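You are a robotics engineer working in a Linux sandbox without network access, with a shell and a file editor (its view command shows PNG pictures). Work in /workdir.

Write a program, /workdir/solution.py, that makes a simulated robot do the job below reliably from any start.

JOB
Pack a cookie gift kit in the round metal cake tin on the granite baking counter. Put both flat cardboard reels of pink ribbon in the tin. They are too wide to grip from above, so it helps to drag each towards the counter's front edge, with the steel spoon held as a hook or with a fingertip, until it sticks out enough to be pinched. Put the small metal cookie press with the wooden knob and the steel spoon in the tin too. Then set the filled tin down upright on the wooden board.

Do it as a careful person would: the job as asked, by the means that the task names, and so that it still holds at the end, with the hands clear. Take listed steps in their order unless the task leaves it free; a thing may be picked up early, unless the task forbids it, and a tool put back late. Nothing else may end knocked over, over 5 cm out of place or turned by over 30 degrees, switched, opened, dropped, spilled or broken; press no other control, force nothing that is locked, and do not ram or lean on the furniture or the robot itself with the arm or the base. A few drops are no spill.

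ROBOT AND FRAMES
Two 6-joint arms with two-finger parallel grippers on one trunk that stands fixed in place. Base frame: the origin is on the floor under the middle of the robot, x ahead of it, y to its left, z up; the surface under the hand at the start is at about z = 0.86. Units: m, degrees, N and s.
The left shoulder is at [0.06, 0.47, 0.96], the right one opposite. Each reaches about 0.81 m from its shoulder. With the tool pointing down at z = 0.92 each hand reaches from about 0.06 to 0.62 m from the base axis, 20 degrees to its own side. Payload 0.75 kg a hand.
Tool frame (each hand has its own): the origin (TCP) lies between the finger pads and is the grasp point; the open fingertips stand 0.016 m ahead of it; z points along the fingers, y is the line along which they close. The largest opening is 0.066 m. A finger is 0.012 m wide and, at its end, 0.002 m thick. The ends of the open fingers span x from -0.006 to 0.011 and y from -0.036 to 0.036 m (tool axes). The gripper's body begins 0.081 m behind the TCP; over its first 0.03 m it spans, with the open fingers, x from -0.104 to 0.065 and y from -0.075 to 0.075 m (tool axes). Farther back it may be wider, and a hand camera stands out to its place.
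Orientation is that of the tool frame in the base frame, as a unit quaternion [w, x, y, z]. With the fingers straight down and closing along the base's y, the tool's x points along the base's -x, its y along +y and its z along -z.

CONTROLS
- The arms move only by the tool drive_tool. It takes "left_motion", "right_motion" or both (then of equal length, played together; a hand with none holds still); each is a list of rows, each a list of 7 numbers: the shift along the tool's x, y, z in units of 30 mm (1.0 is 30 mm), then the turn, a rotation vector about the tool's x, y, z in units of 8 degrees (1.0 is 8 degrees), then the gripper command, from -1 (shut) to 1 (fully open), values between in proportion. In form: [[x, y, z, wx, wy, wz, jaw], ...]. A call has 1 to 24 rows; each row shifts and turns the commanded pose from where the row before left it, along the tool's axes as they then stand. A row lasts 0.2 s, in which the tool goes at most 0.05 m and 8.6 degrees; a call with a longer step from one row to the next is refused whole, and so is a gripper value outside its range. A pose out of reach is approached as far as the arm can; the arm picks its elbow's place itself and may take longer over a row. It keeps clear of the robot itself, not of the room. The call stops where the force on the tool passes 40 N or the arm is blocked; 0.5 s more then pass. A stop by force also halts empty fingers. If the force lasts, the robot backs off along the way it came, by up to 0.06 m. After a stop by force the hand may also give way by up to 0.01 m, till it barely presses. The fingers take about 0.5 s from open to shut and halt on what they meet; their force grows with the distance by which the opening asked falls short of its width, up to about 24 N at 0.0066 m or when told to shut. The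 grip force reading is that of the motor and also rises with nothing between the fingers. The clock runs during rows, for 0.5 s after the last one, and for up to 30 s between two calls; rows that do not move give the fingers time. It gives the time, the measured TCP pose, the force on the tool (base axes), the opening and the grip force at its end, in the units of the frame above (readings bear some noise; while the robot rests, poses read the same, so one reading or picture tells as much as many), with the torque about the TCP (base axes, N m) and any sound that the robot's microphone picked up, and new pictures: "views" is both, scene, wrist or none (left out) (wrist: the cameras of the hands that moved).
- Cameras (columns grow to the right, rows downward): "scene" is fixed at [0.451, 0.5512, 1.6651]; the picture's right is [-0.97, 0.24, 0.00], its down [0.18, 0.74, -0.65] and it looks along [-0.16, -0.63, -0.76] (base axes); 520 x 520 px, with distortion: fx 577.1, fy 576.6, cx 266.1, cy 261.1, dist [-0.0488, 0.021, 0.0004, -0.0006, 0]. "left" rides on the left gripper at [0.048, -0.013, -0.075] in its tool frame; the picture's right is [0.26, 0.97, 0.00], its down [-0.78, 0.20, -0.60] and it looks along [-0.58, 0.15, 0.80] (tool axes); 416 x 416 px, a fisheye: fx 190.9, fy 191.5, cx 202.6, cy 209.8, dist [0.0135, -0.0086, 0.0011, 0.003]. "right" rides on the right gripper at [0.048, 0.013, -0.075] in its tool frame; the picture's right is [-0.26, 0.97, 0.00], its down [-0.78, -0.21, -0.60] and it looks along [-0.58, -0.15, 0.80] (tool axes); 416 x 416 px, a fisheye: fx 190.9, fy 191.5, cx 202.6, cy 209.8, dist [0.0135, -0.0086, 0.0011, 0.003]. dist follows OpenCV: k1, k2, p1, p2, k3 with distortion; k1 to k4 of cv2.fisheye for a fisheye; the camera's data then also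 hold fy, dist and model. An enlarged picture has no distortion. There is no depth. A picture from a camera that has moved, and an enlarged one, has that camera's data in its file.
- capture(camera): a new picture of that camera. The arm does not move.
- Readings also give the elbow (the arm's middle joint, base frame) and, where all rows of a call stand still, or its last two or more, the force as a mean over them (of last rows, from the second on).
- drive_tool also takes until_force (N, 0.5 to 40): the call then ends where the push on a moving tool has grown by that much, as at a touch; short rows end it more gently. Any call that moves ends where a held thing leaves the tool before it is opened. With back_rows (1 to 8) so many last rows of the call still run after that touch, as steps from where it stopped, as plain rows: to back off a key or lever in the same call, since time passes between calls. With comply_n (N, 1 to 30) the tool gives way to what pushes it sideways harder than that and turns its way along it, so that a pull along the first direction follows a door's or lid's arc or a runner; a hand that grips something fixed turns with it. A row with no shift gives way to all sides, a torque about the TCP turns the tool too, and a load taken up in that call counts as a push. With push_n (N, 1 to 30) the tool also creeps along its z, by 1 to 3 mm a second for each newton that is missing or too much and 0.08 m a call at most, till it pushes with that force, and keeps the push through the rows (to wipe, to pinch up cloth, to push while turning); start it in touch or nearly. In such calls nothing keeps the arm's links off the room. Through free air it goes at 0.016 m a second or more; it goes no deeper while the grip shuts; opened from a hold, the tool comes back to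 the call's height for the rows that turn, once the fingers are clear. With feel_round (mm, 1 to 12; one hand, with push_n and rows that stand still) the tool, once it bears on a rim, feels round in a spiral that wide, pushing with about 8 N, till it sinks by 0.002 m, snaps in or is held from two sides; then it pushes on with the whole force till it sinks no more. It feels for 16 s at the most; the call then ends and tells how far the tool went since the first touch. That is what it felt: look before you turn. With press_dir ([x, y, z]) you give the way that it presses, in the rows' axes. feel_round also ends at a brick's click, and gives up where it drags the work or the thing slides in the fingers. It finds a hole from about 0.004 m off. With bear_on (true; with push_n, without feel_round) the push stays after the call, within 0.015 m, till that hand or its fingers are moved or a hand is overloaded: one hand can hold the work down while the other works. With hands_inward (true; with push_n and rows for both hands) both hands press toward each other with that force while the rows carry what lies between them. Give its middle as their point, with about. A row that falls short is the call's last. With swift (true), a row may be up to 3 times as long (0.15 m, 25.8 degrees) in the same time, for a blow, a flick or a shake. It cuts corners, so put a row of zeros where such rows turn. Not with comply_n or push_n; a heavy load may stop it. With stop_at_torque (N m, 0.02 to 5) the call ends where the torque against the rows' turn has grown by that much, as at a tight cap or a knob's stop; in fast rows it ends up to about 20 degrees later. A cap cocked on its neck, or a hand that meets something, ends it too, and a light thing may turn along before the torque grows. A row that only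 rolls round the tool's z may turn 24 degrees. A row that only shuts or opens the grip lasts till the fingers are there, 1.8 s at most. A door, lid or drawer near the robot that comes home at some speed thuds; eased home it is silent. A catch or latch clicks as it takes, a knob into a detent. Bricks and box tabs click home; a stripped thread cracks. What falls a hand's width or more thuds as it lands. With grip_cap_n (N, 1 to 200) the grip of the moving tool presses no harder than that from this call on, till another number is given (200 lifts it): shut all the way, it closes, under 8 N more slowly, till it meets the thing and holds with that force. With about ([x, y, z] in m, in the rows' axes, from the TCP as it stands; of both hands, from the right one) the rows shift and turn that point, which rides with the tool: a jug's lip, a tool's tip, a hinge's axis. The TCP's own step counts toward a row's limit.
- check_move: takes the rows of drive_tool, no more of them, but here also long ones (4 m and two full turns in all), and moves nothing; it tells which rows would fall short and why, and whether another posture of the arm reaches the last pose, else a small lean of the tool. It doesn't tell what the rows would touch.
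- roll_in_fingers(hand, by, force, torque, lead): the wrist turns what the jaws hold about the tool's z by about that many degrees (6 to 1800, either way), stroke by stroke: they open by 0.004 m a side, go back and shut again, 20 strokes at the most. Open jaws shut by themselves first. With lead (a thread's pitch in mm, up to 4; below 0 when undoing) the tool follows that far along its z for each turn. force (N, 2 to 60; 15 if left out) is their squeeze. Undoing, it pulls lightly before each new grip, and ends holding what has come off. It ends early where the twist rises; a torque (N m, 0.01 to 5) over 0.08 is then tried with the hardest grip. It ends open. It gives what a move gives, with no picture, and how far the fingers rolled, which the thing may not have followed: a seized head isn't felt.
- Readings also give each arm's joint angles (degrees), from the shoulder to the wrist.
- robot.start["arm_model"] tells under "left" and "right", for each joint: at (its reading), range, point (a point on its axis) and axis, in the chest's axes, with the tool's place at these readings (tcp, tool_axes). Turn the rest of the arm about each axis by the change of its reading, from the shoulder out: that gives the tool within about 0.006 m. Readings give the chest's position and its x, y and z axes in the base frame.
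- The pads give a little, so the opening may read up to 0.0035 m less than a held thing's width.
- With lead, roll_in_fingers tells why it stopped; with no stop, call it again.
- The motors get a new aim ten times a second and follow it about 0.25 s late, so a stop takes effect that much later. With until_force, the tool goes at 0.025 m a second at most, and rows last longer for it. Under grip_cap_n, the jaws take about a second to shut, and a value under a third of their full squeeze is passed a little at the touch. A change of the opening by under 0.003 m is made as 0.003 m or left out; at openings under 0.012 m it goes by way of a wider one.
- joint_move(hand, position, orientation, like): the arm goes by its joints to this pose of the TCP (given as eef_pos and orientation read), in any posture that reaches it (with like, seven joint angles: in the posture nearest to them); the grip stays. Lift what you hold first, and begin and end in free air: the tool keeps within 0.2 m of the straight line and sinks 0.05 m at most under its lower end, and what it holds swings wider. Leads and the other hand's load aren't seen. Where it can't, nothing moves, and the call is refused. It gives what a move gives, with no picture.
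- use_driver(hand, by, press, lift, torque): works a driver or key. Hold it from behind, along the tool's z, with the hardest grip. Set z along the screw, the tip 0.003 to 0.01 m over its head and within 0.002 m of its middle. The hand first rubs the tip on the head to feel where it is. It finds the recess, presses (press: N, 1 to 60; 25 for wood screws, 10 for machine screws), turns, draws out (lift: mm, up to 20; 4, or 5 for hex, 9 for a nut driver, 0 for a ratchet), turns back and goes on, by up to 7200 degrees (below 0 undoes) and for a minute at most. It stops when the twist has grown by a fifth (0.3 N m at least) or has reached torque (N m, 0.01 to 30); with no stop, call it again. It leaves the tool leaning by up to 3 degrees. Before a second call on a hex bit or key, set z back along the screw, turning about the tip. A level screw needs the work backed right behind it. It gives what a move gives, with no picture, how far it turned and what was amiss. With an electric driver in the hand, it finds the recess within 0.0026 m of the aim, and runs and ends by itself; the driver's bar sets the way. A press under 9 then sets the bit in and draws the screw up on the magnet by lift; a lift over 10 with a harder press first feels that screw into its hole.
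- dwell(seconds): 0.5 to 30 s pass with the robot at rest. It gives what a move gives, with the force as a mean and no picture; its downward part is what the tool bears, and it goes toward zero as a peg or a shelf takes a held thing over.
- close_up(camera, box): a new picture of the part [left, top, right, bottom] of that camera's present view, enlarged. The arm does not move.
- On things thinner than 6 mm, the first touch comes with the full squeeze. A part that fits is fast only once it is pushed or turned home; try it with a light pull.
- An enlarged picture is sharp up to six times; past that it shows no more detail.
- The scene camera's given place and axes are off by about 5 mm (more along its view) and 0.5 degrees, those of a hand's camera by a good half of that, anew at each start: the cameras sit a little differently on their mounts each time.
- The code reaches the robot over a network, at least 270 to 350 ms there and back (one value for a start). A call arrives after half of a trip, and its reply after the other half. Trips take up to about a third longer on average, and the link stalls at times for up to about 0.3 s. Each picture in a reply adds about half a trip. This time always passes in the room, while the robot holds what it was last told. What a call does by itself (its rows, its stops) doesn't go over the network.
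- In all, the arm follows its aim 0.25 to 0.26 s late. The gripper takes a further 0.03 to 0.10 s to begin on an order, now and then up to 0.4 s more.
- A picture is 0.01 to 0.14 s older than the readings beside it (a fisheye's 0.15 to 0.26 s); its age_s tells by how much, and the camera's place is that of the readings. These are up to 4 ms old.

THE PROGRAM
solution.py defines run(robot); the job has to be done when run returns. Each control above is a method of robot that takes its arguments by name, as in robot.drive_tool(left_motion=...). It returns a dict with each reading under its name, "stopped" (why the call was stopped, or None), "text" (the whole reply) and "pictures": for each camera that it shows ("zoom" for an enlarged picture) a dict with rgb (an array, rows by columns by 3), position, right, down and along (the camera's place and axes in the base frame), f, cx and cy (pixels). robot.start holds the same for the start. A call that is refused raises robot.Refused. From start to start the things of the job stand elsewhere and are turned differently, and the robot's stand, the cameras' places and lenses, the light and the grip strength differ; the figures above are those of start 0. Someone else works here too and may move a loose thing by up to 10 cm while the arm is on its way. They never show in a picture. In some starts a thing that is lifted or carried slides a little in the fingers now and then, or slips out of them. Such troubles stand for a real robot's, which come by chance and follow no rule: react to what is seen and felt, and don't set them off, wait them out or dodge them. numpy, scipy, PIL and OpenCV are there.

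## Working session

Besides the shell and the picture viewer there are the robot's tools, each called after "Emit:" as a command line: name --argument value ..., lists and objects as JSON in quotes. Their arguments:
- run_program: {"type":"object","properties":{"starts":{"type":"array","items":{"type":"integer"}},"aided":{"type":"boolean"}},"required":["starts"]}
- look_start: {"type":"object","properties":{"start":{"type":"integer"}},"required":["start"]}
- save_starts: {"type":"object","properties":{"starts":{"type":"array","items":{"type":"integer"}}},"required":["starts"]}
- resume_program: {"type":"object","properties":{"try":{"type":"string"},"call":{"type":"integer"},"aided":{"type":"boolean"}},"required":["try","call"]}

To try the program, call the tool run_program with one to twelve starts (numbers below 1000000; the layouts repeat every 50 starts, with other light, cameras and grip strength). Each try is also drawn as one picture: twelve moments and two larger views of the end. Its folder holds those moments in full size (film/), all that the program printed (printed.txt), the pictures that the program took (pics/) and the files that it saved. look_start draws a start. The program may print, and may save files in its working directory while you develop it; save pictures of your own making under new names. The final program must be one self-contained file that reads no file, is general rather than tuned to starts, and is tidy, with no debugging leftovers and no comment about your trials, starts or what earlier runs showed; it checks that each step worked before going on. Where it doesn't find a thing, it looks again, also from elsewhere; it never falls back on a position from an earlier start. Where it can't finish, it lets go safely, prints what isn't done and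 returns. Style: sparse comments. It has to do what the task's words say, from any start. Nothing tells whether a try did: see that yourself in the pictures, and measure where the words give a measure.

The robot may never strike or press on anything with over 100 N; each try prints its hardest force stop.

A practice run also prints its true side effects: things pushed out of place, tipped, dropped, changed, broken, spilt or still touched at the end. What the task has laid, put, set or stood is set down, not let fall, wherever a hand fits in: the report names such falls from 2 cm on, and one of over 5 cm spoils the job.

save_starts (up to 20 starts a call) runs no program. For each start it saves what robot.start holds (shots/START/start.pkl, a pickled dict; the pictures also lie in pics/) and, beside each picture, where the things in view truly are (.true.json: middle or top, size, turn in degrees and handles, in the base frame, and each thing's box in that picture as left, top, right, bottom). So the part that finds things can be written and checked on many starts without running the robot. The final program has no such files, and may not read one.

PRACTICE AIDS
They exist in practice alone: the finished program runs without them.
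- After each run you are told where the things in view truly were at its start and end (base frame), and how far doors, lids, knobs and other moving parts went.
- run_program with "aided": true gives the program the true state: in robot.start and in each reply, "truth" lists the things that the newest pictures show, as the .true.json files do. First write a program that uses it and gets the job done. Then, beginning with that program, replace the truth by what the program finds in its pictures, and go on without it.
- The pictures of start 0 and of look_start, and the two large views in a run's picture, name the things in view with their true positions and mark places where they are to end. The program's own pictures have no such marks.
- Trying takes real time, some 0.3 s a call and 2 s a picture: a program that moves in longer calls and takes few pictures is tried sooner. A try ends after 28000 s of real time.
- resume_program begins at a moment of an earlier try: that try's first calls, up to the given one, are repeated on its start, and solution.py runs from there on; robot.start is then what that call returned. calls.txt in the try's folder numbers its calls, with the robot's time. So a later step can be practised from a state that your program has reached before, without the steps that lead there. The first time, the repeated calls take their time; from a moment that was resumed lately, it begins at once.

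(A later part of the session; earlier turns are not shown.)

```bash
cd /workdir && cat src/40_steps.py
```

```text
# ---------------------------------------------------------------- the job

def raised(pose, by):
    return pose[0] + by * UP, pose[1]


def backed(pose, by):
    return pose[0] - by * pose[1][:, 2], pose[1]


def tip_at(point, R):
    return point - R @ FINGERTIP, R


def upper_normal(R):
    return R[:, 1] * np.sign(R[2, 1])


def facing(hand, xy, spread, step=15):
    """Headings round the one in which the arm reaches out to a place, the most natural first."""
    ahead = 0.7 * bearing(xy - hand.chain.shoulder[:2])
    return [ahead + d for d in sorted(range(-spread, spread + 1, step), key=abs)]


class Job(Scene):
    OVERHANG = 0.024
    SAG = 7

    def close_on(self, hand, pose, opening, before):
        hand.set_jaws(opening)
        hand.reach(*before)
        hand.follow([pose], 0.008)
        hand.set_jaws(0, 4)
        hand.taken = pose

    def let_go(self, hand, pose, opening, rise=0.075):
        hand.load = None
        hand.set_jaws(opening, 3)
        hand.follow([raised(pose, rise)], 0.012)
        hand.set_jaws(MAX_OPEN)

    def withdraw(self, hand):
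        """Put back whatever is still held, and get the hand clear."""
        if hand.load is not None and hand.width > 0.0015:
            try:
                self.move(hand, *raised(hand.taken, 0.04), *[self.tin, *self.contents()] * (len(hand.load) > 100))
                hand.follow([hand.taken], 0.006)
            except Trouble:
                hand.follow([raised(hand.pose(), TOP + TIP - hand.pose()[0][2])], 0.006, until_force=15)
        hand.load, pose = None, hand.pose()
        if pose[0][2] < TOP + 0.11:
            hand.set_jaws(hand.width + 0.018, 2)
            pose = backed(pose, 0.035 * (pose[1][2, 2] > -0.6))
            hand.follow([pose, raised(pose, TOP + 0.11 - pose[0][2])], 0.012)
        hand.set_jaws(MAX_OPEN)

    def check_hold(self, hand, name, least, most):
        if not least < hand.width < most:
            raise Trouble("the %s is not in the fingers" % name)

    def over_tin(self, hand, plan):
        """Bring the load to the first pose of a plan that is made for the tin as it stands then."""
        for _ in range(4):
            poses = plan()
            if poses is None:
                raise Trouble("no room in the tin")
            xy = self.tin.xy
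            self.go(hand, *poses[0])
            try:
                self.confirm(hand, self.tin)
                return [(p + at(self.tin.xy - xy, 0), R) for p, R in poses]
            except Moved:
                self.find_again(hand, self.tin)
        raise Trouble("the tin keeps moving")

    def floor_spots(self, radius):
        """Places on the tin's floor, and the room round a disc of this radius at each."""
        rings = [r * AROUND[::n, :2] for r, n in ((0, 360), (0.015, 40), (0.028, 15), (0.036, 12), (0.044, 10))]
        spots = self.tin.xy + np.vstack(rings)
        points = np.c_[spots, np.full(len(spots), self.level(self.tin.xy) + 0.005)]
        return spots, Obstacles(self.prisms(self.board, self.spoon)).gaps(points) - radius

    # ---- reels

    def overhang(self, xy):
        return self.edge(xy[1]) + REEL_R - xy[0]

    def pinch_pose(self, xy, R):
        """The pose that has the lower finger just under an overhanging reel and clear of the counter."""
        rim = at(xy, TOP) - REEL_R * unit(at(R[:, 2], 0))
        depth = min((self.edge(rim[1]) - rim[0] - 0.005) / R[0, 2], 0.024)
        return rim + R @ ([0, 0, depth] - FINGERTIP) + 0.024 * upper_normal(R), R

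    def pinch_room(self, reel, xy, R):
        pose = self.pinch_pose(xy, R)
        if self.right.chain.margin(self.right.joints(*pose)) < 12:
            return -1
        return self.right.room(self.obstacles(reel, counter=False), (pose, backed(pose, 0.04)), 0.064)

    def pinch_frame(self, reel, xy, lean=66):
        frames = [tool_frame(yaw, lean, -90) for yaw in (0, -10, 10, -20, 20, -30)]
        return choose(frames, lambda R: self.pinch_room(reel, xy, R), 0.012, 0.002)

    def slide_gap(self, obstacles, path):
        """How close a reel comes to other things along a path, not counting how close it lies at the start."""
        points = np.vstack([np.linspace(a, b, 12) for a, b in zip(path, path[1:])])
        gaps = obstacles.gaps(np.c_[points, np.full(len(points), self.level(path[0]) + 0.004)]) - REEL_R
        gone = np.linalg.norm(points - path[0], axis=1)
        return float((gaps + np.maximum(0.008 - gaps[0] - 0.2 * gone, 0)).min())

    def way_to_edge(self, reel):
        """The cost and path of the best slide that leaves the reel where it can be pinched."""
        obstacles, best = self.obstacles(reel, counter=False), (np.inf, None)
        for y in reel.xy[1] + np.arange(-0.2, 0.201, 0.02):
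            goal = np.array([self.edge(y) + REEL_R - self.OVERHANG, y])
            R = self.pinch_frame(reel, goal)
            if R is None:
                continue
            awkward = 12 * max(0.012 - self.pinch_room(reel, goal, R), 0) + 0.1 * abs(R[1, 2])
            corners = [[]] + [[np.array([max(reel.xy[0] + dx, self.edge(y) + 0.03), y])] for dx in (0, -0.03, 0.03)]
            for corner in corners:
                path = [reel.xy, *corner, goal]
                cost = np.linalg.norm(np.diff(path, axis=0), axis=1).sum() + 0.02 * len(corner) + awkward
                cost += 25 * max(0.01 - self.slide_gap(obstacles, path), 0)
                best = min(best, (cost, path), key=lambda b: b[0])
        return best

    def fingertip_frame(self, reel, path):
        hand, obstacles, top = self.right, self.obstacles(reel), self.level(reel.xy) + REEL_H

        def room(R):
            ends = [tip_at(at(xy, top), R) for xy in path]
            return hand.room(obstacles, ends + [raised(ends[0], 0.06), raised(ends[-1], 0.06)], 0)

        frames = [tool_frame(yaw, lean, roll) for lean in (0, 12, 24, 35) for roll in (0, -90)
                  for yaw in ((0, 30, -30, 60) if lean == 0 else facing(hand, reel.xy, 40, 20))]
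        return choose(frames, room, 0.01, 0.003)

    def slide(self, reel, path):
        """Drag a reel along a path with the tip of the shut fingers pressed on it."""
        hand, top = self.right, self.level(reel.xy) + REEL_H
        behind = np.array([0.0 if self.in_tin(reel.xy) else 0.01, 0])
        R = self.fingertip_frame(reel, [xy + behind for xy in path])
        if R is None:
            raise Trouble("no room for a fingertip on the reel")

        def tip(xy, height):
            return tip_at(at(xy + behind, top + height), R)

        self.go(hand, *tip(reel.xy, 0.06))
        self.confirm(hand, reel)
        hand.set_jaws(0)
        hand.reach(*tip(reel.xy, 0.009))
        hand.follow([tip(reel.xy, -0.004)], 0.006)
        hand.follow([tip(xy, -0.004) for xy in (reel.xy, *path[1:])], 0.008)
        here = hand.pose()
        reel.xy, reel.sure = (here[0] + here[1] @ FINGERTIP)[:2] - behind, 0
        hand.follow([raised(here, 0.012), raised(here, 0.06)], 0.012)
        hand.set_jaws(MAX_OPEN)
        if reel not in self.observe(hand):
            self.find_again(hand, reel)

    def pinch(self, reel):
        hand = self.right
        R = self.pinch_frame(reel, reel.xy)
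        self.go(hand, *raised(backed(self.pinch_pose(reel.xy, R), 0.05), 0.045))
        self.confirm(hand, reel, 0.005)
        pose = self.pinch_pose(reel.xy, R)
        self.close_on(hand, pose, 0.064, backed(pose, 0.03))
        self.check_hold(hand, "reel", 0.015, 0.04)
        self.reels.remove(reel)
        hand.load = cylinder_points(np.array([0, 0, 0.035]), [0, 1, 0], REEL_R, REEL_H)
        hand.follow([raised(pose, 0.05)], 0.01)

    def held_reel(self, view):
        hand = self.right
        self.check_hold(hand, "reel", 0.015, 0.03)
        middle = find_held_reel(view, hand)
        note("held", None if middle is None else mm(middle))  #DEV
        if middle is None:
            raise Trouble("the reel is not in the fingers")
        hand.load = cylinder_points(middle, [0, 1, 0], REEL_R, REEL_H)
        return middle

    def lay_poses(self, held, xy, yaw, lean):
        """Over the rim; the held reel touching the floor; the lower finger having let it down; up again."""
        R0, R1, ahead = tool_frame(yaw, 30, -90), tool_frame(yaw, lean, -90), heading(yaw)
        foot = at(xy, self.level(xy)) + REEL_R * ahead
        touch = foot - R0 @ (held + [0, 0, REEL_R]) + REEL_H / 2 * upper_normal(R0), R0
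        clear = tip_at(foot - 0.076 * ahead + 0.018 * UP + MAX_OPEN / 2 * upper_normal(R1), R1)
        return [raised(touch, 0.08), touch, clear, raised(clear, 0.07)]

    def plan_lay(self, held):
        hand, obstacles = self.right, self.obstacles(counter=False)
        spots, rooms = self.floor_spots(REEL_R)

        def room(option):
            poses = self.lay_poses(held, spots[option[0]], *option[1:])
            gap = min(rooms[option[0]], hand.room(obstacles, poses[2:], MAX_OPEN))
            return gap if gap < 0 else min(gap, hand.room(obstacles, poses[:2], MAX_OPEN, hand.load))

        options = itertools.product(np.argsort(-rooms)[:20], facing(hand, self.tin.xy, 75), (30, 20, 10))
        best = choose(options, room, 0.012, -0.004)
        note("lay", best, best and room(best))  #DEV
        return best and self.lay_poses(held, spots[best[0]], *best[1:])

    def lay(self):
        """Stand the held reel on its far edge in the tin, and let it down along the lower finger."""
        hand = self.right
        held = self.held_reel(hand.look())
        over, touch, clear, away = self.over_tin(hand, lambda: self.plan_lay(held))
        slid = touch[1] @ (self.held_reel(self.view) - held)
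        touch = touch[0] - slid, touch[1]
        hand.reach(*raised(touch, 0.07))
        hand.reach(*raised(touch, 0.012), 0.012)
        hand.follow([touch], 0.006)
        self.check_hold(hand, "reel", 0.015, 0.035)
        hand.load = None
        hand.set_jaws(MAX_OPEN, 6)
        hand.follow([clear], 0.004)
        hand.follow([away], 0.015)
        reel = Thing(touch[0] + touch[1] @ (held + [0, 0, REEL_R]) - REEL_R * unit(at(touch[1][:, 2], 0)), 0)
        self.reels.append(reel)
        self.find_again(hand, reel)
        return reel

    def tidy(self, reel):
        """Slide a reel in the tin to the wall, beside the other one, to leave the floor free."""
        across = heading(bearing(self.tin.xy - self.right.chain.shoulder[:2]) + 90)[:2]
        other = next((other for other in self.reels if other is not reel and self.in_tin(other.xy)), None)

        def cost(path):
            place = abs(apart(path[1], other.xy) - 2 * REEL_R - 0.002) if other else -abs((path[1] - self.tin.xy) @ across)
            return place + 0.2 * apart(*path) + 10 * max(-0.002 - self.slide_gap(obstacles, path), 0)

        for _ in range(2):
            obstacles = self.obstacles(reel, self.board, counter=False)
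            paths = sorted(([reel.xy, self.tin.xy + (TIN_INSIDE - REEL_R) * way] for way in AROUND[::4, :2]), key=cost)
            path = next((path for path in paths[:15] if self.fingertip_frame(reel, path) is not None), None)
            if path is None or apart(*path) < 0.005:
                return
            self.slide(reel, path)

    def pack_reel(self):
        ways = [(self.way_to_edge(reel), reel) for reel in self.reels if not self.in_tin(reel.xy)]
        (cost, path), reel = min(ways, key=lambda way: way[0][0])
        note("slide", cost, np.round(path, 4), self.overhang(reel.xy))  #DEV
        if self.overhang(reel.xy) < 0.018 or self.pinch_frame(reel, reel.xy) is None:
            if path is None:
                raise Trouble("no way to the edge for a reel")
            return self.slide(reel, path)
        self.pinch(reel)
        self.tidy(self.lay())

    # ---- cookie press

    def knob_pose(self, xy, R):
        return tip_at(at(xy, self.support(xy) + 0.027) + 0.009 * R[:, 2], R)

    def press_load(self, pose):
        star = cylinder_points(at(self.press.xy, self.support(self.press.xy) + STAR_H / 2), UP, PRESS_R, STAR_H)
        return (star - pose[0]) @ pose[1]

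    def plan_press_down(self, hand, lean, stacked):
        """Poses over and on the roomiest place of the tin's floor or, if allowed, on a reel."""
        obstacles = self.obstacles(self.press, self.board, counter=False)
        spots, rooms = self.floor_spots(PRESS_R)
        places = [(spots[i], rooms[i]) for i in np.argsort(-rooms)[:8]]
        if stacked:
            places += [(0.8 * reel.xy + 0.2 * self.tin.xy, 0.003) for reel in self.reels if self.in_tin(reel.xy)]

        def room(option):
            (xy, spare), yaw = option
            pose = self.knob_pose(xy, tool_frame(yaw, lean))
            return min(spare + 0.002, hand.room(obstacles, (pose, raised(pose, 0.078)), 0.04))

        best = choose(itertools.product(places, facing(hand, self.tin.xy, 135)), room, min(rooms.max(), 0.008) + 0.001 + stacked, 0.004)
        note("press down", hand.name, lean, mm(rooms.max()), best, best and mm(room(best)))  #DEV
        if best:
            pose = self.knob_pose(best[0][0], tool_frame(best[1], lean))
            return [raised(pose, 0.078), pose]

    def plan_press(self, stacked):
        obstacles = self.obstacles(self.press)
        for lean, hand in itertools.product((0, 10, 18, 26, 34), self.hands):
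            def room(R):
                pose = self.knob_pose(self.press.xy, R)
                return hand.room(obstacles, (pose, backed(pose, 0.06), raised(pose, 0.03)), 0.044)

            R = choose([tool_frame(yaw, lean) for yaw in facing(hand, self.press.xy, 90)], room, 0.012, 0.006)
            if R is not None and self.plan_press_down(hand, lean, stacked):
                return hand, lean, R

    def pack_press(self):
        press, plan = self.press, self.plan_press(self.floor_spots(PRESS_R)[1].max() < 0.003)
        if plan is None and self.bring_tin_near():
            return
        plan = plan or self.plan_press(True)
        if plan is None:
            raise Trouble("the press is out of reach")
        hand, lean, R = plan
        note("press", hand.name, lean)  #DEV
        self.go(hand, *backed(self.knob_pose(press.xy, R), 0.06))
        self.confirm(hand, press)
        pose = self.knob_pose(press.xy, R)
        self.close_on(hand, pose, 0.044, backed(pose, 0.03))
        self.check_hold(hand, "press", 0.01, 0.027)
        hand.load, self.press = self.press_load(pose), None
        hand.follow([raised(pose, 0.03)], 0.01)
        hand.look()  #DEV
        over, down = self.over_tin(hand, lambda: self.plan_press_down(hand, lean, False) or self.plan_press_down(hand, lean, True))
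        self.check_hold(hand, "press", 0.01, 0.027)
        hand.reach(*raised(down, 0.068))
        hand.reach(*raised(down, 0.028), 0.012)
        hand.follow([raised(down, -0.001)], 0.006)
        self.let_go(hand, down, 0.04)
        self.press = Thing(down[0] + down[1] @ (FINGERTIP - 0.009 * UP), 0)
        self.find_again(hand, self.press)

    # ---- spoon

    def spoon_pose(self, grip, middle, frame):
        """The tool's pose for a grip (place along the handle, lean, roll) on a spoon whose x axis runs to its bowl."""
        along, lean, roll = grip
        return tip_at(middle + frame @ [along, 0, -0.003], frame @ tool_frame(0, lean, roll))

    def spoon_rests(self):
        """Ways for the spoon to lie, with its handle on the rim and its bowl on the floor or a reel."""
        wall = Obstacles([prism(self.tin.xy, 2, TIN_R, hollow=True)])
        rests, outline, floor = [], spoon_outline(), self.level(self.tin.xy)
        for yaw, aside, inside in itertools.product(range(0, 360, 10), (0, -0.015, 0.015, -0.03, 0.03), (0.16, 0.148)):
            rim = at(self.tin.xy, floor + TIN_H - TIN_FLOOR + 0.002)
            rim += turn(UP, yaw) @ [-np.sqrt(TIN_R ** 2 - aside ** 2), aside, 0]
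            bowl = rim + (inside - BOWL_L / 2) * heading(yaw)
            under = [reel for reel in self.reels if apart(reel.xy, bowl) < 0.018]
            drop = rim[2] - 0.003 - floor - REEL_H * len(under)
            frame = turn(UP, yaw) @ turn([0, 1, 0], np.degrees(np.arcsin(drop / inside)))
            middle = rim + frame[:, 0] * (inside - SPOON_L / 2)
            points = middle + outline @ frame.T
            things = Obstacles(self.prisms(self.tin, self.board, self.spoon, *under) + [prism(self.tin.xy, 0)])
            rests.append((min(things.gaps(points).min(), wall.gaps(points[:12]).min()), middle, frame))
        return sorted(rests, key=lambda rest: -min(rest[0], 0.008) - 0.002 * rest[2][1, 0])

    def plan_spoon_down(self, hand, grip, rests):
        obstacles = self.obstacles(self.spoon, self.board, counter=False)

        def room(rest):
            pose = self.spoon_pose(grip, *rest[1:])
            return min(rest[0] + 0.003, hand.room(obstacles, (pose, raised(pose, 0.075)), 0.022))

        best = choose(rests[:70], room, 0.008, 0.002)
        note("spoon down", hand.name, grip, best and (mm(best[0]), mm(room(best)), best[2][:, 0].round(2)))  #DEV
        if best:
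            pose = self.spoon_pose(grip, *best[1:])
            return [raised(pose, 0.075), pose, best[1:]]

    def pack_spoon(self):
        spoon, rests = self.spoon, self.spoon_rests()
        obstacles = self.obstacles(spoon, *[self.board] * self.on_board(spoon.xy), counter=False)

        def pick(grip):
            return self.spoon_pose(grip, at(spoon.xy, self.ground(spoon.xy) + 0.003), turn(UP, spoon.yaw))

        for lean, hand, along, roll in itertools.product((0, 12, -12, 22, -22), self.hands[::-1], (0, -0.02, 0.018), (0, 180)):
            grip = along, lean, roll
            room = hand.room(obstacles, (pick(grip), backed(pick(grip), 0.08)), 0.026)
            if room > 0.005 and self.plan_spoon_down(hand, grip, rests):
                break
        else:
            if self.bring_tin_near():
                return
            raise Trouble("the spoon is out of reach")
        note("spoon", hand.name, grip)  #DEV
        self.go(hand, *backed(pick(grip), 0.08))
        self.confirm(hand, spoon, 0.015)
        pose = pick(grip)
        self.close_on(hand, raised(pose, -0.002), 0.026, backed(pose, 0.015))
        hand.look()  #DEV
        hand.load = (at(spoon.xy, TOP + 0.003) + spoon_outline() @ turn(UP, spoon.yaw).T - pose[0]) @ pose[1]
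        hand.follow([raised(pose, 0.025)], 0.008)
        hand.look()  #DEV
        self.check_hold(hand, "spoon", 0.002, 0.014)
        self.spoon = None
        over, down, (middle, frame) = self.over_tin(hand, lambda: self.plan_spoon_down(hand, grip, self.spoon_rests()))
        self.check_hold(hand, "spoon", 0.002, 0.014)
        hand.reach(*raised(down, 0.065))
        hand.reach(*raised(down, 0.012), 0.012)
        hand.follow([raised(down, 0.001)], 0.006)
        hand.look()  #DEV
        self.let_go(hand, down, 0.022)
        self.spoon = Thing(middle, 0, bearing(frame[:, 0]))
        self.find_again(hand, self.tin)

    # ---- tin

    def wall_pose(self, grip, xy, turned=0.0, tilt=0.0):
        """The tool's pose for a grip (bearing on the rim, way along it, lean) on the tin's wall."""
        side, way, lean = grip
        outward = heading(side + turned)
        point = at(xy, self.ground(xy) + TIN_H - 0.034) + (TIN_R - 0.003) * outward
        return tip_at(point, turn(np.cross(UP, outward), tilt) @ tool_frame(side + turned + way, lean))

    def carry_poses(self, grip, goal, turned):
        """The tin sags in the fingers, so the hand tilts it up by as much."""
        height = max(self.ground(self.tin.xy), self.ground(goal)) + 0.024
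        return [raised(self.wall_pose(grip, xy, angle, self.SAG), height - self.ground(xy))
                for xy, angle in ((self.tin.xy, 0), (goal, turned))]

    def plan_carry(self, hand, goals):
        """A grip on the tin's wall, a goal and a turn of the tin on the way there."""
        near, far = self.obstacles(self.tin), self.obstacles(self.tin, self.board, *self.contents(), counter=False)
        toward = bearing(hand.chain.shoulder[:2] - self.tin.xy)
        sticks_out = np.zeros((0, 3))
        if self.spoon in self.contents():
            sticks_out = at(self.spoon.xy, self.level(self.tin.xy) + 0.07) - SPOON_L / 2 * heading([self.spoon.yaw])
        grips = []
        for lean, off, way in itertools.product((0, 15, -15, 25), sorted(range(-90, 91, 15), key=abs), (90, -90)):
            grip = toward + off, way, lean
            pose = self.wall_pose(grip, self.tin.xy)
            if hand.room(near, (pose, raised(pose, 0.06)), 0.024) > 0.002:
                grips.append((grip, (sticks_out - pose[0]) @ pose[1]))

        def room(option):
            (grip, load), goal, turned = option
            pose, way = self.wall_pose(grip, goal, turned), self.carry_poses(grip, goal, turned)
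            gap = min(hand.room(far, (pose, *way), 0.024, load), hand.gap(far, *raised(pose, 0.06), 0.024))
            return gap if gap < 0.006 or hand.route_gap(far, way, -0.5) > -0.5 else -1

        for goal in goals:
            plan = choose(itertools.product(grips[:24], [goal], (0, 30, -30, 60, -60, 90, -90)), room, 0.025, 0.008)
            if plan:
                return plan[0][0], goal, plan[2]

    def carry_tin(self, hand, grip, goal, turned):
        note("carry", hand.name, grip, goal, turned)  #DEV
        tin, planned = self.tin, self.tin.xy
        self.find_again(hand, tin)
        if apart(planned, tin.xy) > 0.012:
            raise Moved("the tin has moved")
        self.go(hand, *raised(self.wall_pose(grip, tin.xy), 0.06))
        self.confirm_wall(hand)
        pose, down = self.wall_pose(grip, tin.xy), self.wall_pose(grip, goal, turned)
        self.close_on(hand, pose, 0.024, raised(pose, 0.045))
        self.check_hold(hand, "tin", 0.001, 0.008)
        hand.load = (cylinder_points(at(tin.xy, self.ground(tin.xy) + TIN_H / 2), UP, TIN_R, TIN_H) - pose[0]) @ pose[1]
        up, over = self.carry_poses(grip, goal, turned)
        hand.reach(*up, 0.008, 0.004, 2)
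        hand.glance()  #DEV
        hand.reach(*over, 0.015)
        hand.glance()  #DEV
        self.check_hold(hand, "tin", 0.001, 0.008)
        hand.trim[:] = 0
        hand.follow([raised(down, -0.001)], 0.005)
        hand.glance()  #DEV
        self.let_go(hand, down, 0.024, 0.06)
        self.shift_tin(goal, turned)
        tin.sure = 0
        self.find_again(hand, tin)

    def confirm_wall(self, hand):
        xy = self.tin.xy
        self.observe(hand)
        if apart(xy, self.tin.xy) > 0.008:
            raise Moved("the tin has moved")

    def bring_tin_near(self):
        """Move the tin along the counter to where both hands reach it better. Returns whether there was such a place."""
        obstacles = self.obstacles(self.tin, *self.contents(), counter=False)
        spots = Grid(0.3, 0.56, -0.3, 0.12, 0.01).points(TOP + 0.005).reshape(-1, 3)
        spots = spots[(obstacles.gaps(spots) > TIN_R + 0.02) & (spots[:, 0] > self.edge(spots[:, 1]) + TIN_R + 0.02), :2]

        def stretch(xy):
            return max(apart(xy, hand.chain.shoulder) for hand in self.hands) + 0.1 * apart(xy, self.tin.xy)

        def clear(xy):
            gaps = obstacles.gaps(np.linspace(at(self.tin.xy, TOP + 0.02), at(xy, TOP + 0.02), 12)) - TIN_R
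            return gaps.min() > min(gaps[0] - 0.002, 0.01)

        goals = [xy for xy in sorted(spots, key=stretch) if stretch(xy) < stretch(self.tin.xy) - 0.015 and clear(xy)]
        for hand in self.hands:
            plan = self.plan_carry(hand, goals[:12])
            if plan:
                self.carry_tin(hand, *plan)
                return True
        return False

    def set_tin_on_board(self):
        self.find_again(self.left, self.board)
        along = heading(self.board.yaw)[:2] * np.sign(heading(self.board.yaw)[0])
        spots = [self.board.xy + a * along + b * along[::-1] * [-1, 1]
                 for b in (0, -0.008, 0.008) for a in (-0.01, -0.02, -0.03)]
        rim = TIN_R * AROUND[::10] + [0, 0, TOP + TIN_H]
        goals = sorted(spots, key=lambda xy: -min(self.clutter.gaps(rim + at(xy, 0)).min(), 0.015))
        note("goals", np.round(goals[:3], 3).tolist(), [mm(self.clutter.gaps(rim + at(xy, 0)).min()) for xy in goals])  #DEV
        for hand in self.hands[::-1]:
            plan = self.plan_carry(hand, goals[:4])
            if plan:
                return self.carry_tin(hand, *plan)
        if not self.bring_tin_near():
            raise Trouble("the tin cannot be carried to the board")

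    # ---- the whole

    def open_steps(self):
        """What is left to do, in order: its name, and the step unless the thing for it is missing."""
        steps = []
        loose = [reel for reel in self.reels if not self.in_tin(reel.xy)]
        if loose or len(self.reels) < 2:
            steps.append(("both reels in the tin", loose and self.pack_reel))
        for name, thing, step in (("press", self.press, self.pack_press), ("spoon", self.spoon, self.pack_spoon)):
            if thing not in self.contents():
                steps.append(("the %s in the tin" % name, thing and step))
        if not (self.tin and self.on_board(self.tin.xy, 0.05)):
            steps.append(("the tin on the board", self.tin and self.board and self.set_tin_on_board))
        return steps

    def get_clear(self):
        for hand in self.hands:
            for _ in range(3):
                try:
                    self.withdraw(hand)
                    break
                except Trouble as trouble:
                    print(trouble)

    def work(self):
        self.map_counter()
        failures, known, name = collections.Counter(), False, "a look round"
        for _ in range(50):
            try:
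                if not known:
                    name = "a look round"
                    self.survey()
                    known = True
                name, step = next((s for s in self.open_steps() if s[1] and failures[s[0]] < 5), (None, None))
                if step is None:
                    break
                note("=====", name)  #DEV
                step()
            except Moved as news:
                print(news)
                note("MOVED", news)  #DEV
            except (Trouble, self.robot.Refused) as trouble:
                print(trouble)
                note("TROUBLE", trouble)  #DEV
                failures[name] += 1
                known = False
                self.get_clear()
                if failures["a look round"] > 2:
                    break
                if sum(failures.values()) > 2: break  #DEV


def run(robot):
    job = Job(robot)
    try:
        job.work()
    finally:
        job.get_clear()
        for hand in job.hands:
            try:
                job.park(hand)
            except Trouble as trouble:
                print(trouble)
        left = [name for name, _ in job.open_steps()]
        print("Not done: " + "; ".join(left) if left else "Done.")
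        dump()  #DEV
```

```bash
cd /workdir && cat dev/devtools.py dev/ed.py dev/n.sh dev/tr.py dev/show.py dev/offline.py dev/state.py dev/bench.py; ls runs; cat /tmp/p5.py
```

```text
import pickle, copy
LOG = []
CLOCK = [0.0]
NOTES = open("notes.txt", "w")
def note(*a): print(*a, file=NOTES, flush=True)
def mm(v): return (np.asarray(v) * 1000).round(1)
def deg(R): return np.degrees(rotvec(R)).round(1)
def keep(tag, hand, view, **kw):
    d = dict(tag=tag, view=dict(view.__dict__), **kw)
    if hand is not None:
        d.update(hand=hand.name, q=hand.q, read=(hand.read_p, hand.read_R), pose=hand.pose(), width=hand.width, cam=(hand.cam_p, hand.cam_R))
    LOG.append(d)
def dump(): pickle.dump(LOG, open('log.pkl', 'wb'))
def T(o, name): return [np.array(t['centre']) for t in o['truth'] if t['name'] == name]
def scene_zoom(robot, X, half, tag='scene'):
    sc = View(robot.start['pictures']['scene'])
    u, v = sc.pixels(X); h = max(half / np.linalg.norm(X - sc.p) * sc.f[0], 30)
    u, v = np.clip([u, v], h, 520 - h)
    o = robot.close_up(camera='scene', box=[int(u - h), int(v - h), int(u + h), int(v + h)])
    z = View(o['pictures']['zoom']); keep(tag, None, z, truth=o.get('truth')); return z, o
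def sub(p,a,b,n=1):
    p='/workdir/src/'+p; s=open(p).read(); assert a in s,(p,a); open(p,'w').write(s.replace(a,b) if n==0 else s.replace(a,b,n))
def cut(p,a,b,new):
    p='/workdir/src/'+p; s=open(p).read(); i=s.index(a); j=s.index(b,i) if b else len(s); open(p,'w').write(s[:i]+new+s[j:])
H,V,F,RM,A,HD,S,J='00_head.py 10_view.py 15_find.py 17_room.py 20_arm.py 25_hand.py 30_job.py 40_steps.py'.split()
#!/bin/sh
# usage: n.sh RUN [from] [to] : notes without routine moves
grep -n "" /workdir/runs/$1/notes.txt | sed -n "${2:-1},${3:-9999}p" | grep -v " move \| jaws " | sed 's/np.float64//g; s/np.int64//g; s/array//g; s/ hidden.*//; s/  */ /g' | cut -c1-${W:-210}
exec(open('/workdir/dev/offline.py').read())
L=loadlog(sys.argv[1]); names=sys.argv[2].split(',')
for k in (map(int,sys.argv[3:]) if len(sys.argv)>3 else range(len(L))):
    t=L[k].get('truth') or []
    print(k,[(x['name'].split()[-1],x['centre'],x.get('yaw'),x.get('tilt')) for x in t if any(n in x['name'] for n in names)])
exec(open('/workdir/dev/offline.py').read())
L=loadlog(sys.argv[1]); ims=[]
for k in map(int,sys.argv[2:]):
    v=mkview(L[k]); im=v.rgb.copy()
    c,_=cv2.findContours(v.usable,cv2.RETR_LIST,cv2.CHAIN_APPROX_NONE); cv2.drawContours(im,c,-1,(0,255,0),1)
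    cv2.putText(im,str(k),(3,14),0,0.5,(255,255,0)); ims.append(im)
sheet(ims,min(4,len(ims)))
import sys;sys.path.append("/workdir")
import glob,pickle,json,time,sys
from PIL import Image,ImageDraw
for _f in sorted(glob.glob('/workdir/src/*.py')): exec(compile(open(_f).read(),_f,'exec'))
def note(*a): pass
def keep(*a,**k): pass
def mm(v): return (np.asarray(v) * 1000).round(1)
def deg(R): return np.degrees(rotvec(R)).round(1)
def mkview(d):
    v=View.__new__(View);v.__dict__.update(d['view'] if 'view' in d else d);return v
def loadlog(p): return pickle.load(open(glob.glob(f'/workdir/runs/{p}/log.pkl')[0],'rb'))
def start(s): return pickle.load(open(f'/workdir/shots/{s}/start.pkl','rb'))
def sheet(ims,cols,path='/workdir/pics/a.png'):
    ims=[i if isinstance(i,Image.Image) else Image.fromarray(np.clip(i,0,255).astype(np.uint8)) for i in ims]
    w=max(i.size[0] for i in ims)+3;h=max(i.size[1] for i in ims)+3
    o=Image.new('RGB',(w*cols,h*((len(ims)+cols-1)//cols)))
    for k,i in enumerate(ims):o.paste(i,(w*(k%cols),h*(k//cols)))
    o.save(path)
np.set_printoptions(suppress=True,linewidth=170)
exec(open('/workdir/dev/offline.py').read())
class FakeRobot:
    def __init__(s,n): s.start=start(n)
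def clutter_from(height):
    c=Clutter.__new__(Clutter); c.grid=Grid(0.1,0.8,-0.6,0.5,0.01); c.height=height
    c.distance=(distance_transform_edt(np.arange(46)>=height[...,None])-0.5)*0.01
    return c
def truth_of(n):
    out={}
    for f in glob.glob(f'/workdir/shots/{n}/pics/*.true.json'):
        for t in json.load(open(f))['things']:
            out.setdefault(t['name'],[])
            if 'centre' in t and not any(apart(t['centre'],u['centre'])<0.01 for u in out[t['name']]): out[t['name']].append(t)
    return out
import re
def job_at(run,k):
    """A Job as it stood at log entry k, with things placed by the truth."""
    n=int(run.split('start')[1]); L=loadlog(run); J=Job(FakeRobot(n if n<40 else 0))
    J.clutter=clutter_from([d for d in L if d['tag']=='clutter'][0]['height'])
    line=[l for l in open(f'/workdir/runs/{run}/notes.txt') if l.startswith('survey')][0]
    J.edge=np.poly1d([float(x) for x in re.search(r'\[(.*?)\]',line).group(1).split()])
    return J,L
def put(hand,d):
    hand.q=d['q']; hand.read_p,hand.read_R=d['read']; hand.width=d['width']
    hand.rest_p=d['pose'][0]-hand.read_p; hand.rest_R=d['pose'][1]@hand.read_R.T
exec(open('/workdir/dev/offline.py').read())
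import os
def cases(pattern='*'):
    """(run, index, view, truth in the view's map frame)"""
    for f in sorted(glob.glob(f'/workdir/runs/{pattern}/log.pkl')):
        run=f.split('/')[-2]
        if int(run[:3])<6: continue
        L=pickle.load(open(f,'rb'))
        looks=[(k,d) for k,d in enumerate(L) if d['tag']=='look' and d.get('truth') and 'balance' in d['view']]
        if not looks: continue
        cache=f'/workdir/runs/{run}/frame.pkl'
        if not os.path.exists(cache):
            A,B=[],[]
            for k,d in looks:
                v=mkview(d)
                if not v.located: continue
                for name,found in (('reel',[t for t in find_reels(v,lambda xy:TOP) if t.sure>0.15]),('press',[t for t in find_press(v,lambda xy:TOP) if t.sure>0.18])):
                    for t in found:
                        for x in d['truth']:
                            if name in x['name'] and apart(x['centre'],t.xy)<0.025 and abs(x['centre'][2]-(0.871 if name=='reel' else 0.88))<0.002:
                                A.append(x['centre'][:2]); B.append(t.xy)
            A,B=np.array(A),np.array(B)
            if len(A)<3: continue
            a,b=A@[1,1j],B@[1,1j]
            s=1+((b-b.mean()-(a-a.mean()))*np.conj(a-a.mean())).sum()/((abs(a-a.mean())**2).sum()+0.003)
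            pickle.dump((s,b.mean()-s*a.mean()),open(cache,'wb'))
        s,o=pickle.load(open(cache,'rb'))
        known={}
        for k,d in looks:
            T={}
            for x in d['truth']:
                if 'centre' in x:
                    z=s*(x['centre'][0]+1j*x['centre'][1])+o
                    T.setdefault(x['name'].split()[-1],[]).append(dict(x,xy=np.array([z.real,z.imag]),z=x['centre'][2]))
            v=mkview(d)
            if run[:3]=="006": v.adapt()
            yield run,k,v,T
def visible(v,xy,r,z):
    return v.colours((at(xy,z)+r*AROUND[::5])[:,None])[2].mean()
003_start18
004_start18
004_start8
005_start1
005_start2
006_start1
006_start13
006_start16
006_start19
006_start26
006_start7
007_start0
008_start0
009_start0
010_start0
010_start1
010_start2
010_start3
exec(open('/workdir/dev/state.py').read())
J,L=job_at('010_start2',22); hand=J.right; put(hand,L[22])
J.tin=Thing((0.53,-0.126)); J.reels=[Thing((0.510,-0.088))]; J.board=Thing((0.5,0.16)); J.press=Thing((0.46,0.025))
held=np.array([0.004,0,0.04]); hand.load=cylinder_points(held,[0,1,0],REEL_R,REEL_H)
spots,rooms=J.floor_spots(REEL_R)
P=J.lay_poses(held,spots[96],-49.7,30)
print(mm(spots[96]-J.tin.xy),hand.q,[hand.chain.inverse(*p).round() for p in P],hand.chain.range.T)
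for p,R in hand.between(hand.pose(),P[0],0.04): 
    q=hand.chain.inverse(p,R); print(p.round(3),None if q is None else q.round(),round(hand.chain.margin(q)),mm(hand.gap(J.obstacles(),p,R,load=hand.load)))
```

View /workdir/start0/pics/000_scene.png

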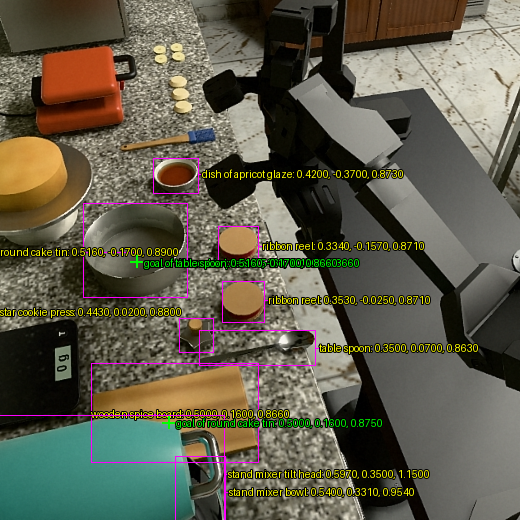

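```bash
cd /workdir && sh dev/n.sh 010_start2 | cut -c1-190; python3 /tmp/p5.py
```

```text
1:right camera [ 48.8 14.9 -75.8] 1.0061517
2:left camera [ 47.7 -11.7 -75.4] 1.1330203
6:left look 0 109 pos [0.2959 0.1611 1.0819] surprise [-2.9 10.9 2.9] [-0.4 2.7 2.2]
8:left look 1 134 pos [0.4184 0.0554 1.0548] surprise [-1.7 -2.3 -2.1] [-0.4 -0. -0.1]
10:left look 2 136 pos [0.3308 0.0688 1.0822] surprise [0.2 0.6 0.8] [ 0.3 -0.1 0. ]
13:right look 3 99 pos [ 0.3604 -0.2985 1.0819] surprise [-0.2 2.5 2.7] [-1.8 0.2 0.1]
15:right look 4 161 pos [ 0.4714 -0.181 1.0586] surprise [ 1. -0.5 0.5] [-0.2 -0. -0.1]
17:right look 5 136 pos [ 0.3403 -0.0767 1.0785] surprise [-0.3 1.2 -1.2] [0. 0.2 0.1]
18:edge (np.float32(1.7250557), poly1d([-0.002, 0.269]))
19:survey [-0.002 0.269] [('tin', ([ 0.5321, -0.1239]), 0.11, 0), ('board', ([0.496, 0.166]), 1.56, 0), ('press', ([0.4552, 0.0253]), (0.2), 0), ('spoon', ([0.3122, 0.144 ]), 1.99, 111), ('r
20:right camera [ 48.6 14.9 -76. ] 1.1764221
21:left camera [ 47.8 -11.7 -75.2] 1.199515
22:===== both reels in the tin
23:slide 0.027547952380952423 [[ 0.3091 -0.2538]
24: [ 0.2815 -0.2538]] -0.0035479523809524016
26:right look 7 160 pos [ 0.3212 -0.2535 0.9599] surprise [ 0.3 -1.7 -1.2] [ 0.1 -0.1 -0.2]
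27: seen reel [ 0.3084 -0.2536] 0 0.62 gone 0.7
28: seen reel [ 0.3461 -0.078 ] 0 0.2 gone 1.4
37:right look 8 149 pos [ 0.2996 -0.2514 0.9631] surprise [-0.3 0.2 -0.1] [-0. 0.1 -0. ]
38: seen reel [ 0.2859 -0.2521] 0 0.57 gone 0.7
39: seen reel [ 0.3454 -0.0778] 0 0.17 gone 0.8
40:===== both reels in the tin
41:slide 0.004433250000000055 [[ 0.2859 -0.2521]
42: [ 0.2815 -0.2521]] 0.019566749999999966
44:right look 9 174 pos [ 0.2139 -0.2507 0.9464] surprise [-2.3 -2.1 -2. ] [-0.4 -0.2 -0.4]
45: seen reel [ 0.2849 -0.2525] 0 0.21 gone 1.1
46: seen reel [ 0.343 -0.0806] 0 0.04 gone 3.7
52:right look 10 135 pos [ 0.2598 -0.2477 0.9333] surprise [ 0.5 -0. 0.4] [0.2 0.1 0. ]
53:held [ 5.6 0. 35.4]
54:lay ((3), 25.380939780438705, 10) 0.012115505900397519
56:right look 11 94 pos [ 0.5423 -0.0944 1.0076] surprise [1.4 2. 1.5] [-0.5 -0.3 -0.1]
58:right look 12 105 pos [ 0.508 -0.1039 1.0174] surprise [-0.3 -0.9 -0.2] [ 0.2 -0.1 0.2]
59: seen tin [ 0.5292 -0.1258] 0 0.24 gone 3.5
61:right look 13 109 pos [ 0.5378 -0.0971 0.9972] surprise [ 0.5 1.1 -0.1] [-0.4 -0. -0.2]
62:held [ 6.7 0. 32.9]
71:right look 14 119 pos [ 0.5107 -0.104 1.0172] surprise [ 0.2 -1.8 0.4] [0.9 0.3 0.3]
72: seen tin [ 0.5291 -0.1262] 0 0.26 gone 0.4
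73: seen reel [ 0.3466 -0.0784] 0 0.12 gone 1.4
74: seen reel [ 0.5429 -0.1057] 0 0.44 gone 1.8
75: seen press [0.457 0.0239] 0 0.13 gone 2.3
77:right look 15 82 pos [ 0.5424 -0.1037 0.9565] surprise [-0. 0.6 0.2] [-0.5 0.1 0. ]
78: seen tin [ 0.5299 -0.1259] 0 0.19 gone 0.9
79: seen reel [ 0.5415 -0.106 ] 0 0.56 gone 1.4
88:right look 16 99 pos [ 0.5105 -0.0869 0.9609] surprise [ 0.1 0.4 -0.4] [-0.1 0.1 -0.1]
89: seen tin [ 0.5297 -0.1261] 0 0.2 gone 0.3
90: seen reel [ 0.5119 -0.0878] 0 0.45 gone 0.7
92:right look 17 105 pos [ 0.511 -0.0876 0.9605] surprise [-0. -0.1 0.4] [ 0.1 -0. -0. ]
93: seen tin [ 0.5302 -0.1261] 0 0.22 gone 0.4
94: seen reel [ 0.512 -0.0879] 0 0.46 gone 0.1
101:right look 18 102 pos [ 0.5114 -0.0875 0.9632] surprise [-0.4 -0.2 -0.2] [-0.1 -0. -0.1]
102: seen tin [ 0.5299 -0.1263] 0 0.22 gone 0.4
103: seen reel [ 0.5101 -0.0881] 0 0.46 gone 1.3
104:===== both reels in the tin
105:slide 0.06548203174603179 [[ 0.3466 -0.0784]
106: [ 0.2812 -0.0784]] -0.04148203174603177
108:right look 19 152 pos [ 0.3613 -0.0793 0.9559] surprise [-0.4 0.7 -0.7] [0.1 0.3 0.1]
109: seen reel [ 0.3453 -0.0774] 0 0.63 gone 1.7
117:right look 20 119 pos [ 0.2991 -0.0812 0.9586] surprise [-0.2 -0.1 -0.4] [-0.1 0. 0. ]
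118: seen reel [ 0.286 -0.08 ] 0 0.58 gone 1.0
119:===== both reels in the tin
120:slide 0.0048400000000000665 [[ 0.286 -0.08 ]
121: [ 0.2812 -0.08 ]] 0.019159999999999955
123:right look 21 166 pos [ 0.2138 -0.0814 0.9442] surprise [-1.6 -1.6 -1.6] [ 0.2 -0.5 -0.6]
124: seen reel [ 0.2851 -0.08 ] 0 0.2 gone 0.9
131:right look 22 160 pos [ 0.2581 -0.075 0.9309] surprise [ 0.7 -0. -0. ] [ 0. -0.1 -0. ]
132:held [ 4.3 0. 40.6]
133:lay ((96), -49.66519891316826, 30) -5.771624843048384e-05
134:TROUBLE no clear way for the right arm
143:left look 23 120 pos [0.2997 0.1509 1.0783] surprise [-0.1 0.6 0.3] [0. 0.2 0. ]
145:left look 24 157 pos [0.4218 0.0581 1.0602] surprise [ 0.3 -1. -0.8] [-0.3 0. 0. ]
147:left look 25 146 pos [0.3319 0.0681 1.0807] surprise [-0.2 0.4 0.4] [ 0.3 -0.1 -0.1]
150:right look 26 173 pos [ 0.3648 -0.2997 1.0806] surprise [1.7 1.1 3.9] [-0.1 0.4 0.5]
152:right look 27 178 pos [ 0.4681 -0.1779 1.0571] surprise [-0.4 0.3 -0.2] [-0.2 -0.1 -0.1]
154:right look 28 136 pos [ 0.339 -0.0784 1.0803] surprise [-1.1 0.6 -0.9] [0.1 0. 0.2]
155:survey [-0.002 0.269] [('tin', ([ 0.5341, -0.1226]), 0.11, 0), ('board', ([0.496, 0.167]), 1.56, 0), ('press', ([0.4557, 0.0248]), (0.19), 0), ('spoon', ([0.3112, 0.1472]), 2.03, 110), (
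156:===== both reels in the tin
157:slide 0.009592000000000045 [[ 0.2908 -0.079 ]
158: [ 0.2812 -0.079 ]] 0.014407999999999976
160:right look 29 120 pos [ 0.3042 -0.0818 0.9499] surprise [ 0.9 -0.9 -1.1] [-0. 0.1 -0.1]
161: seen reel [ 0.2908 -0.079 ] 0 0.6 gone 0.0
169:right look 30 121 pos [ 0.3009 -0.0762 0.9609] surprise [-0.1 0.2 0. ] [ 0. -0. 0.]
170: seen reel [ 0.2874 -0.0793] 0 0.57 gone 1.3
171:===== both reels in the tin
172:slide 0.006198571428571442 [[ 0.2874 -0.0793]
173: [ 0.2812 -0.0793]] 0.01780142857142858
175:right look 31 112 pos [ 0.2996 -0.0791 0.9582] surprise [ 0.1 0.2 -0.1] [ 0. -0. 0.]
176: seen reel [ 0.2874 -0.0794] 0 0.59 gone 0.1
185:right look 32 115 pos [ 0.296 -0.0767 0.962 ] surprise [-0.2 0.1 -0. ] [-0. -0. -0.]
186: seen reel [ 0.285 -0.0789] 0 0.55 gone 0.4
187:===== both reels in the tin
188:slide 0.0038700555555556404 [[ 0.285 -0.0789]
189: [ 0.2812 -0.0789]] 0.02012994444444438
191:right look 33 162 pos [ 0.2122 -0.078 0.9462] surprise [-1.5 -1.6 -1.6] [ 0.2 -0.4 -0.5]
192: seen reel [ 0.2842 -0.0791] 0 0.21 gone 0.9
198:right look 34 169 pos [ 0.26 -0.0759 0.9302] surprise [ 0.8 0.2 -0.1] [ 0. -0.1 -0.1]
199:held [ 2.9 0. 37.8]
200:lay ((99), -4.629623157368503, 30) -8.98727633353441e-06
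202:right look 35 110 pos [ 0.59 -0.1232 1.0131] surprise [1.6 0.9 2.4] [-0.4 0.1 0.3]
203: seen reel [ 0.5105 -0.0906] 0 0.24 gone 2.3
205:right look 36 100 pos [ 0.5101 -0.1019 1.0164] surprise [-0.8 -0. -0.3] [ 0.2 -0.2 0.2]
206: seen tin [ 0.5291 -0.1263] 0 0.21 gone 6.2
207: seen reel [ 0.5102 -0.0898] 0 0.22 gone 6.5
209:right look 37 96 pos [ 0.5828 -0.1252 1.0082] surprise [ 0.2 1.5 -1.3] [-0.7 -0.1 -0.1]
210:held [ 2.9 0. 37.4]
221:right look 38 92 pos [ 0.5438 -0.1055 1.0216] surprise [-0.5 -1.5 2.2] [ 0.7 0.4 -0. ]
222: seen tin [ 0.5416 -0.1303] 0 0.24 gone 13.1
223: seen reel [ 0.5193 -0.0941] 0 0.24 gone 3.4
224: seen reel [ 0.5716 -0.1389] 0 0.29 gone 23.0
226:right look 39 84 pos [ 0.57 -0.1412 0.9543] surprise [ 1.5 0.3 -0.1] [-0. 0.1 -0.1]
227: seen tin [ 0.5415 -0.13 ] 0 0.16 gone 0.2
228: seen reel [ 0.5195 -0.0934] 0 0.26 gone 0.8
229: seen reel [ 0.5734 -0.1387] 0 0.4 gone 1.8
237:right look 40 99 pos [ 0.5869 -0.1228 0.9584] surprise [ 0. 0.2 -0.2] [-0.1 0.2 -0.1]
238: seen tin [ 0.5441 -0.128 ] 0 0.19 gone 3.3
239: seen reel [ 0.5887 -0.1221] 0 0.46 gone 1.5
240: seen reel [ 0.5204 -0.091 ] 0 0.34 gone 2.5
241:===== the press in the tin
242:press down left 10 8.0 None None
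243:press down right 18 8.0 ((([ 0.53292896, -0.16220232]), (0.0026747777636762712)), -50.3222728107151) 4.7
244:press right 18
246:right look 41 159 pos [0.4392 0.014 0.9514] surprise [-1.4 -0.1 -0.9] [ 0.1 -0.1 0.1]
247: seen reel [ 0.5874 -0.1209] 0 0.09 gone 1.8
248: seen press [0.4554 0.0244] 0 0.41 gone 0.5
255:right look 42 136 pos [0.4559 0.0248 0.9232] surprise [ 0.1 -0.4 -0.5] [0. 0.1 0.1]
256:press down right 18 8.0 ((([ 0.53292896, -0.16220232]), (0.0026747777636762712)), -50.3222728107151) 4.7
258:right look 43 151 pos [ 0.5344 -0.1606 0.9744] surprise [1.3 0.4 0.9] [ 0.2 0.1 -0. ]
259: seen reel [ 0.5888 -0.1218] 0 0.3 gone 0.3
260: seen reel [ 0.5215 -0.091 ] 0 0.42 gone 1.1
262:right look 44 143 pos [ 0.5247 -0.1762 1.0079] surprise [-0.3 0.1 0.8] [-0.1 0. 0.2]
263: seen tin [ 0.5442 -0.1282] 0 0.24 gone 0.2
264: seen reel [ 0.5212 -0.0912] 0 0.29 gone 0.4
265: seen reel [ 0.5884 -0.122 ] 0 0.23 gone 0.5
267:right look 45 153 pos [ 0.5342 -0.1595 0.9785] surprise [ 0.4 -0.2 -0.7] [ 0.1 -0. -0.3]
279:right look 46 123 pos [ 0.5195 -0.1955 1.0176] surprise [ 1.3 -0.6 1.3] [0.4 0.2 0.1]
280: seen reel [ 0.5888 -0.1226] 0 0.3 gone 0.8
281: seen reel [ 0.5221 -0.0919] 0 0.26 gone 1.0
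282: seen press [ 0.5329 -0.1626] 0 0.52 gone 0.3
283:===== the spoon in the tinTraceback (most recent call last):
  File "/tmp/p5.py", line 7, in <module>
    print(mm(spots[96]-J.tin.xy),hand.q,[hand.chain.inverse(*p).round() for p in P],hand.chain.range.T)
                                         ^^^^^^^^^^^^^^^^^^^^^^^^^^^^
AttributeError: 'NoneType' object has no attribute 'round'
```

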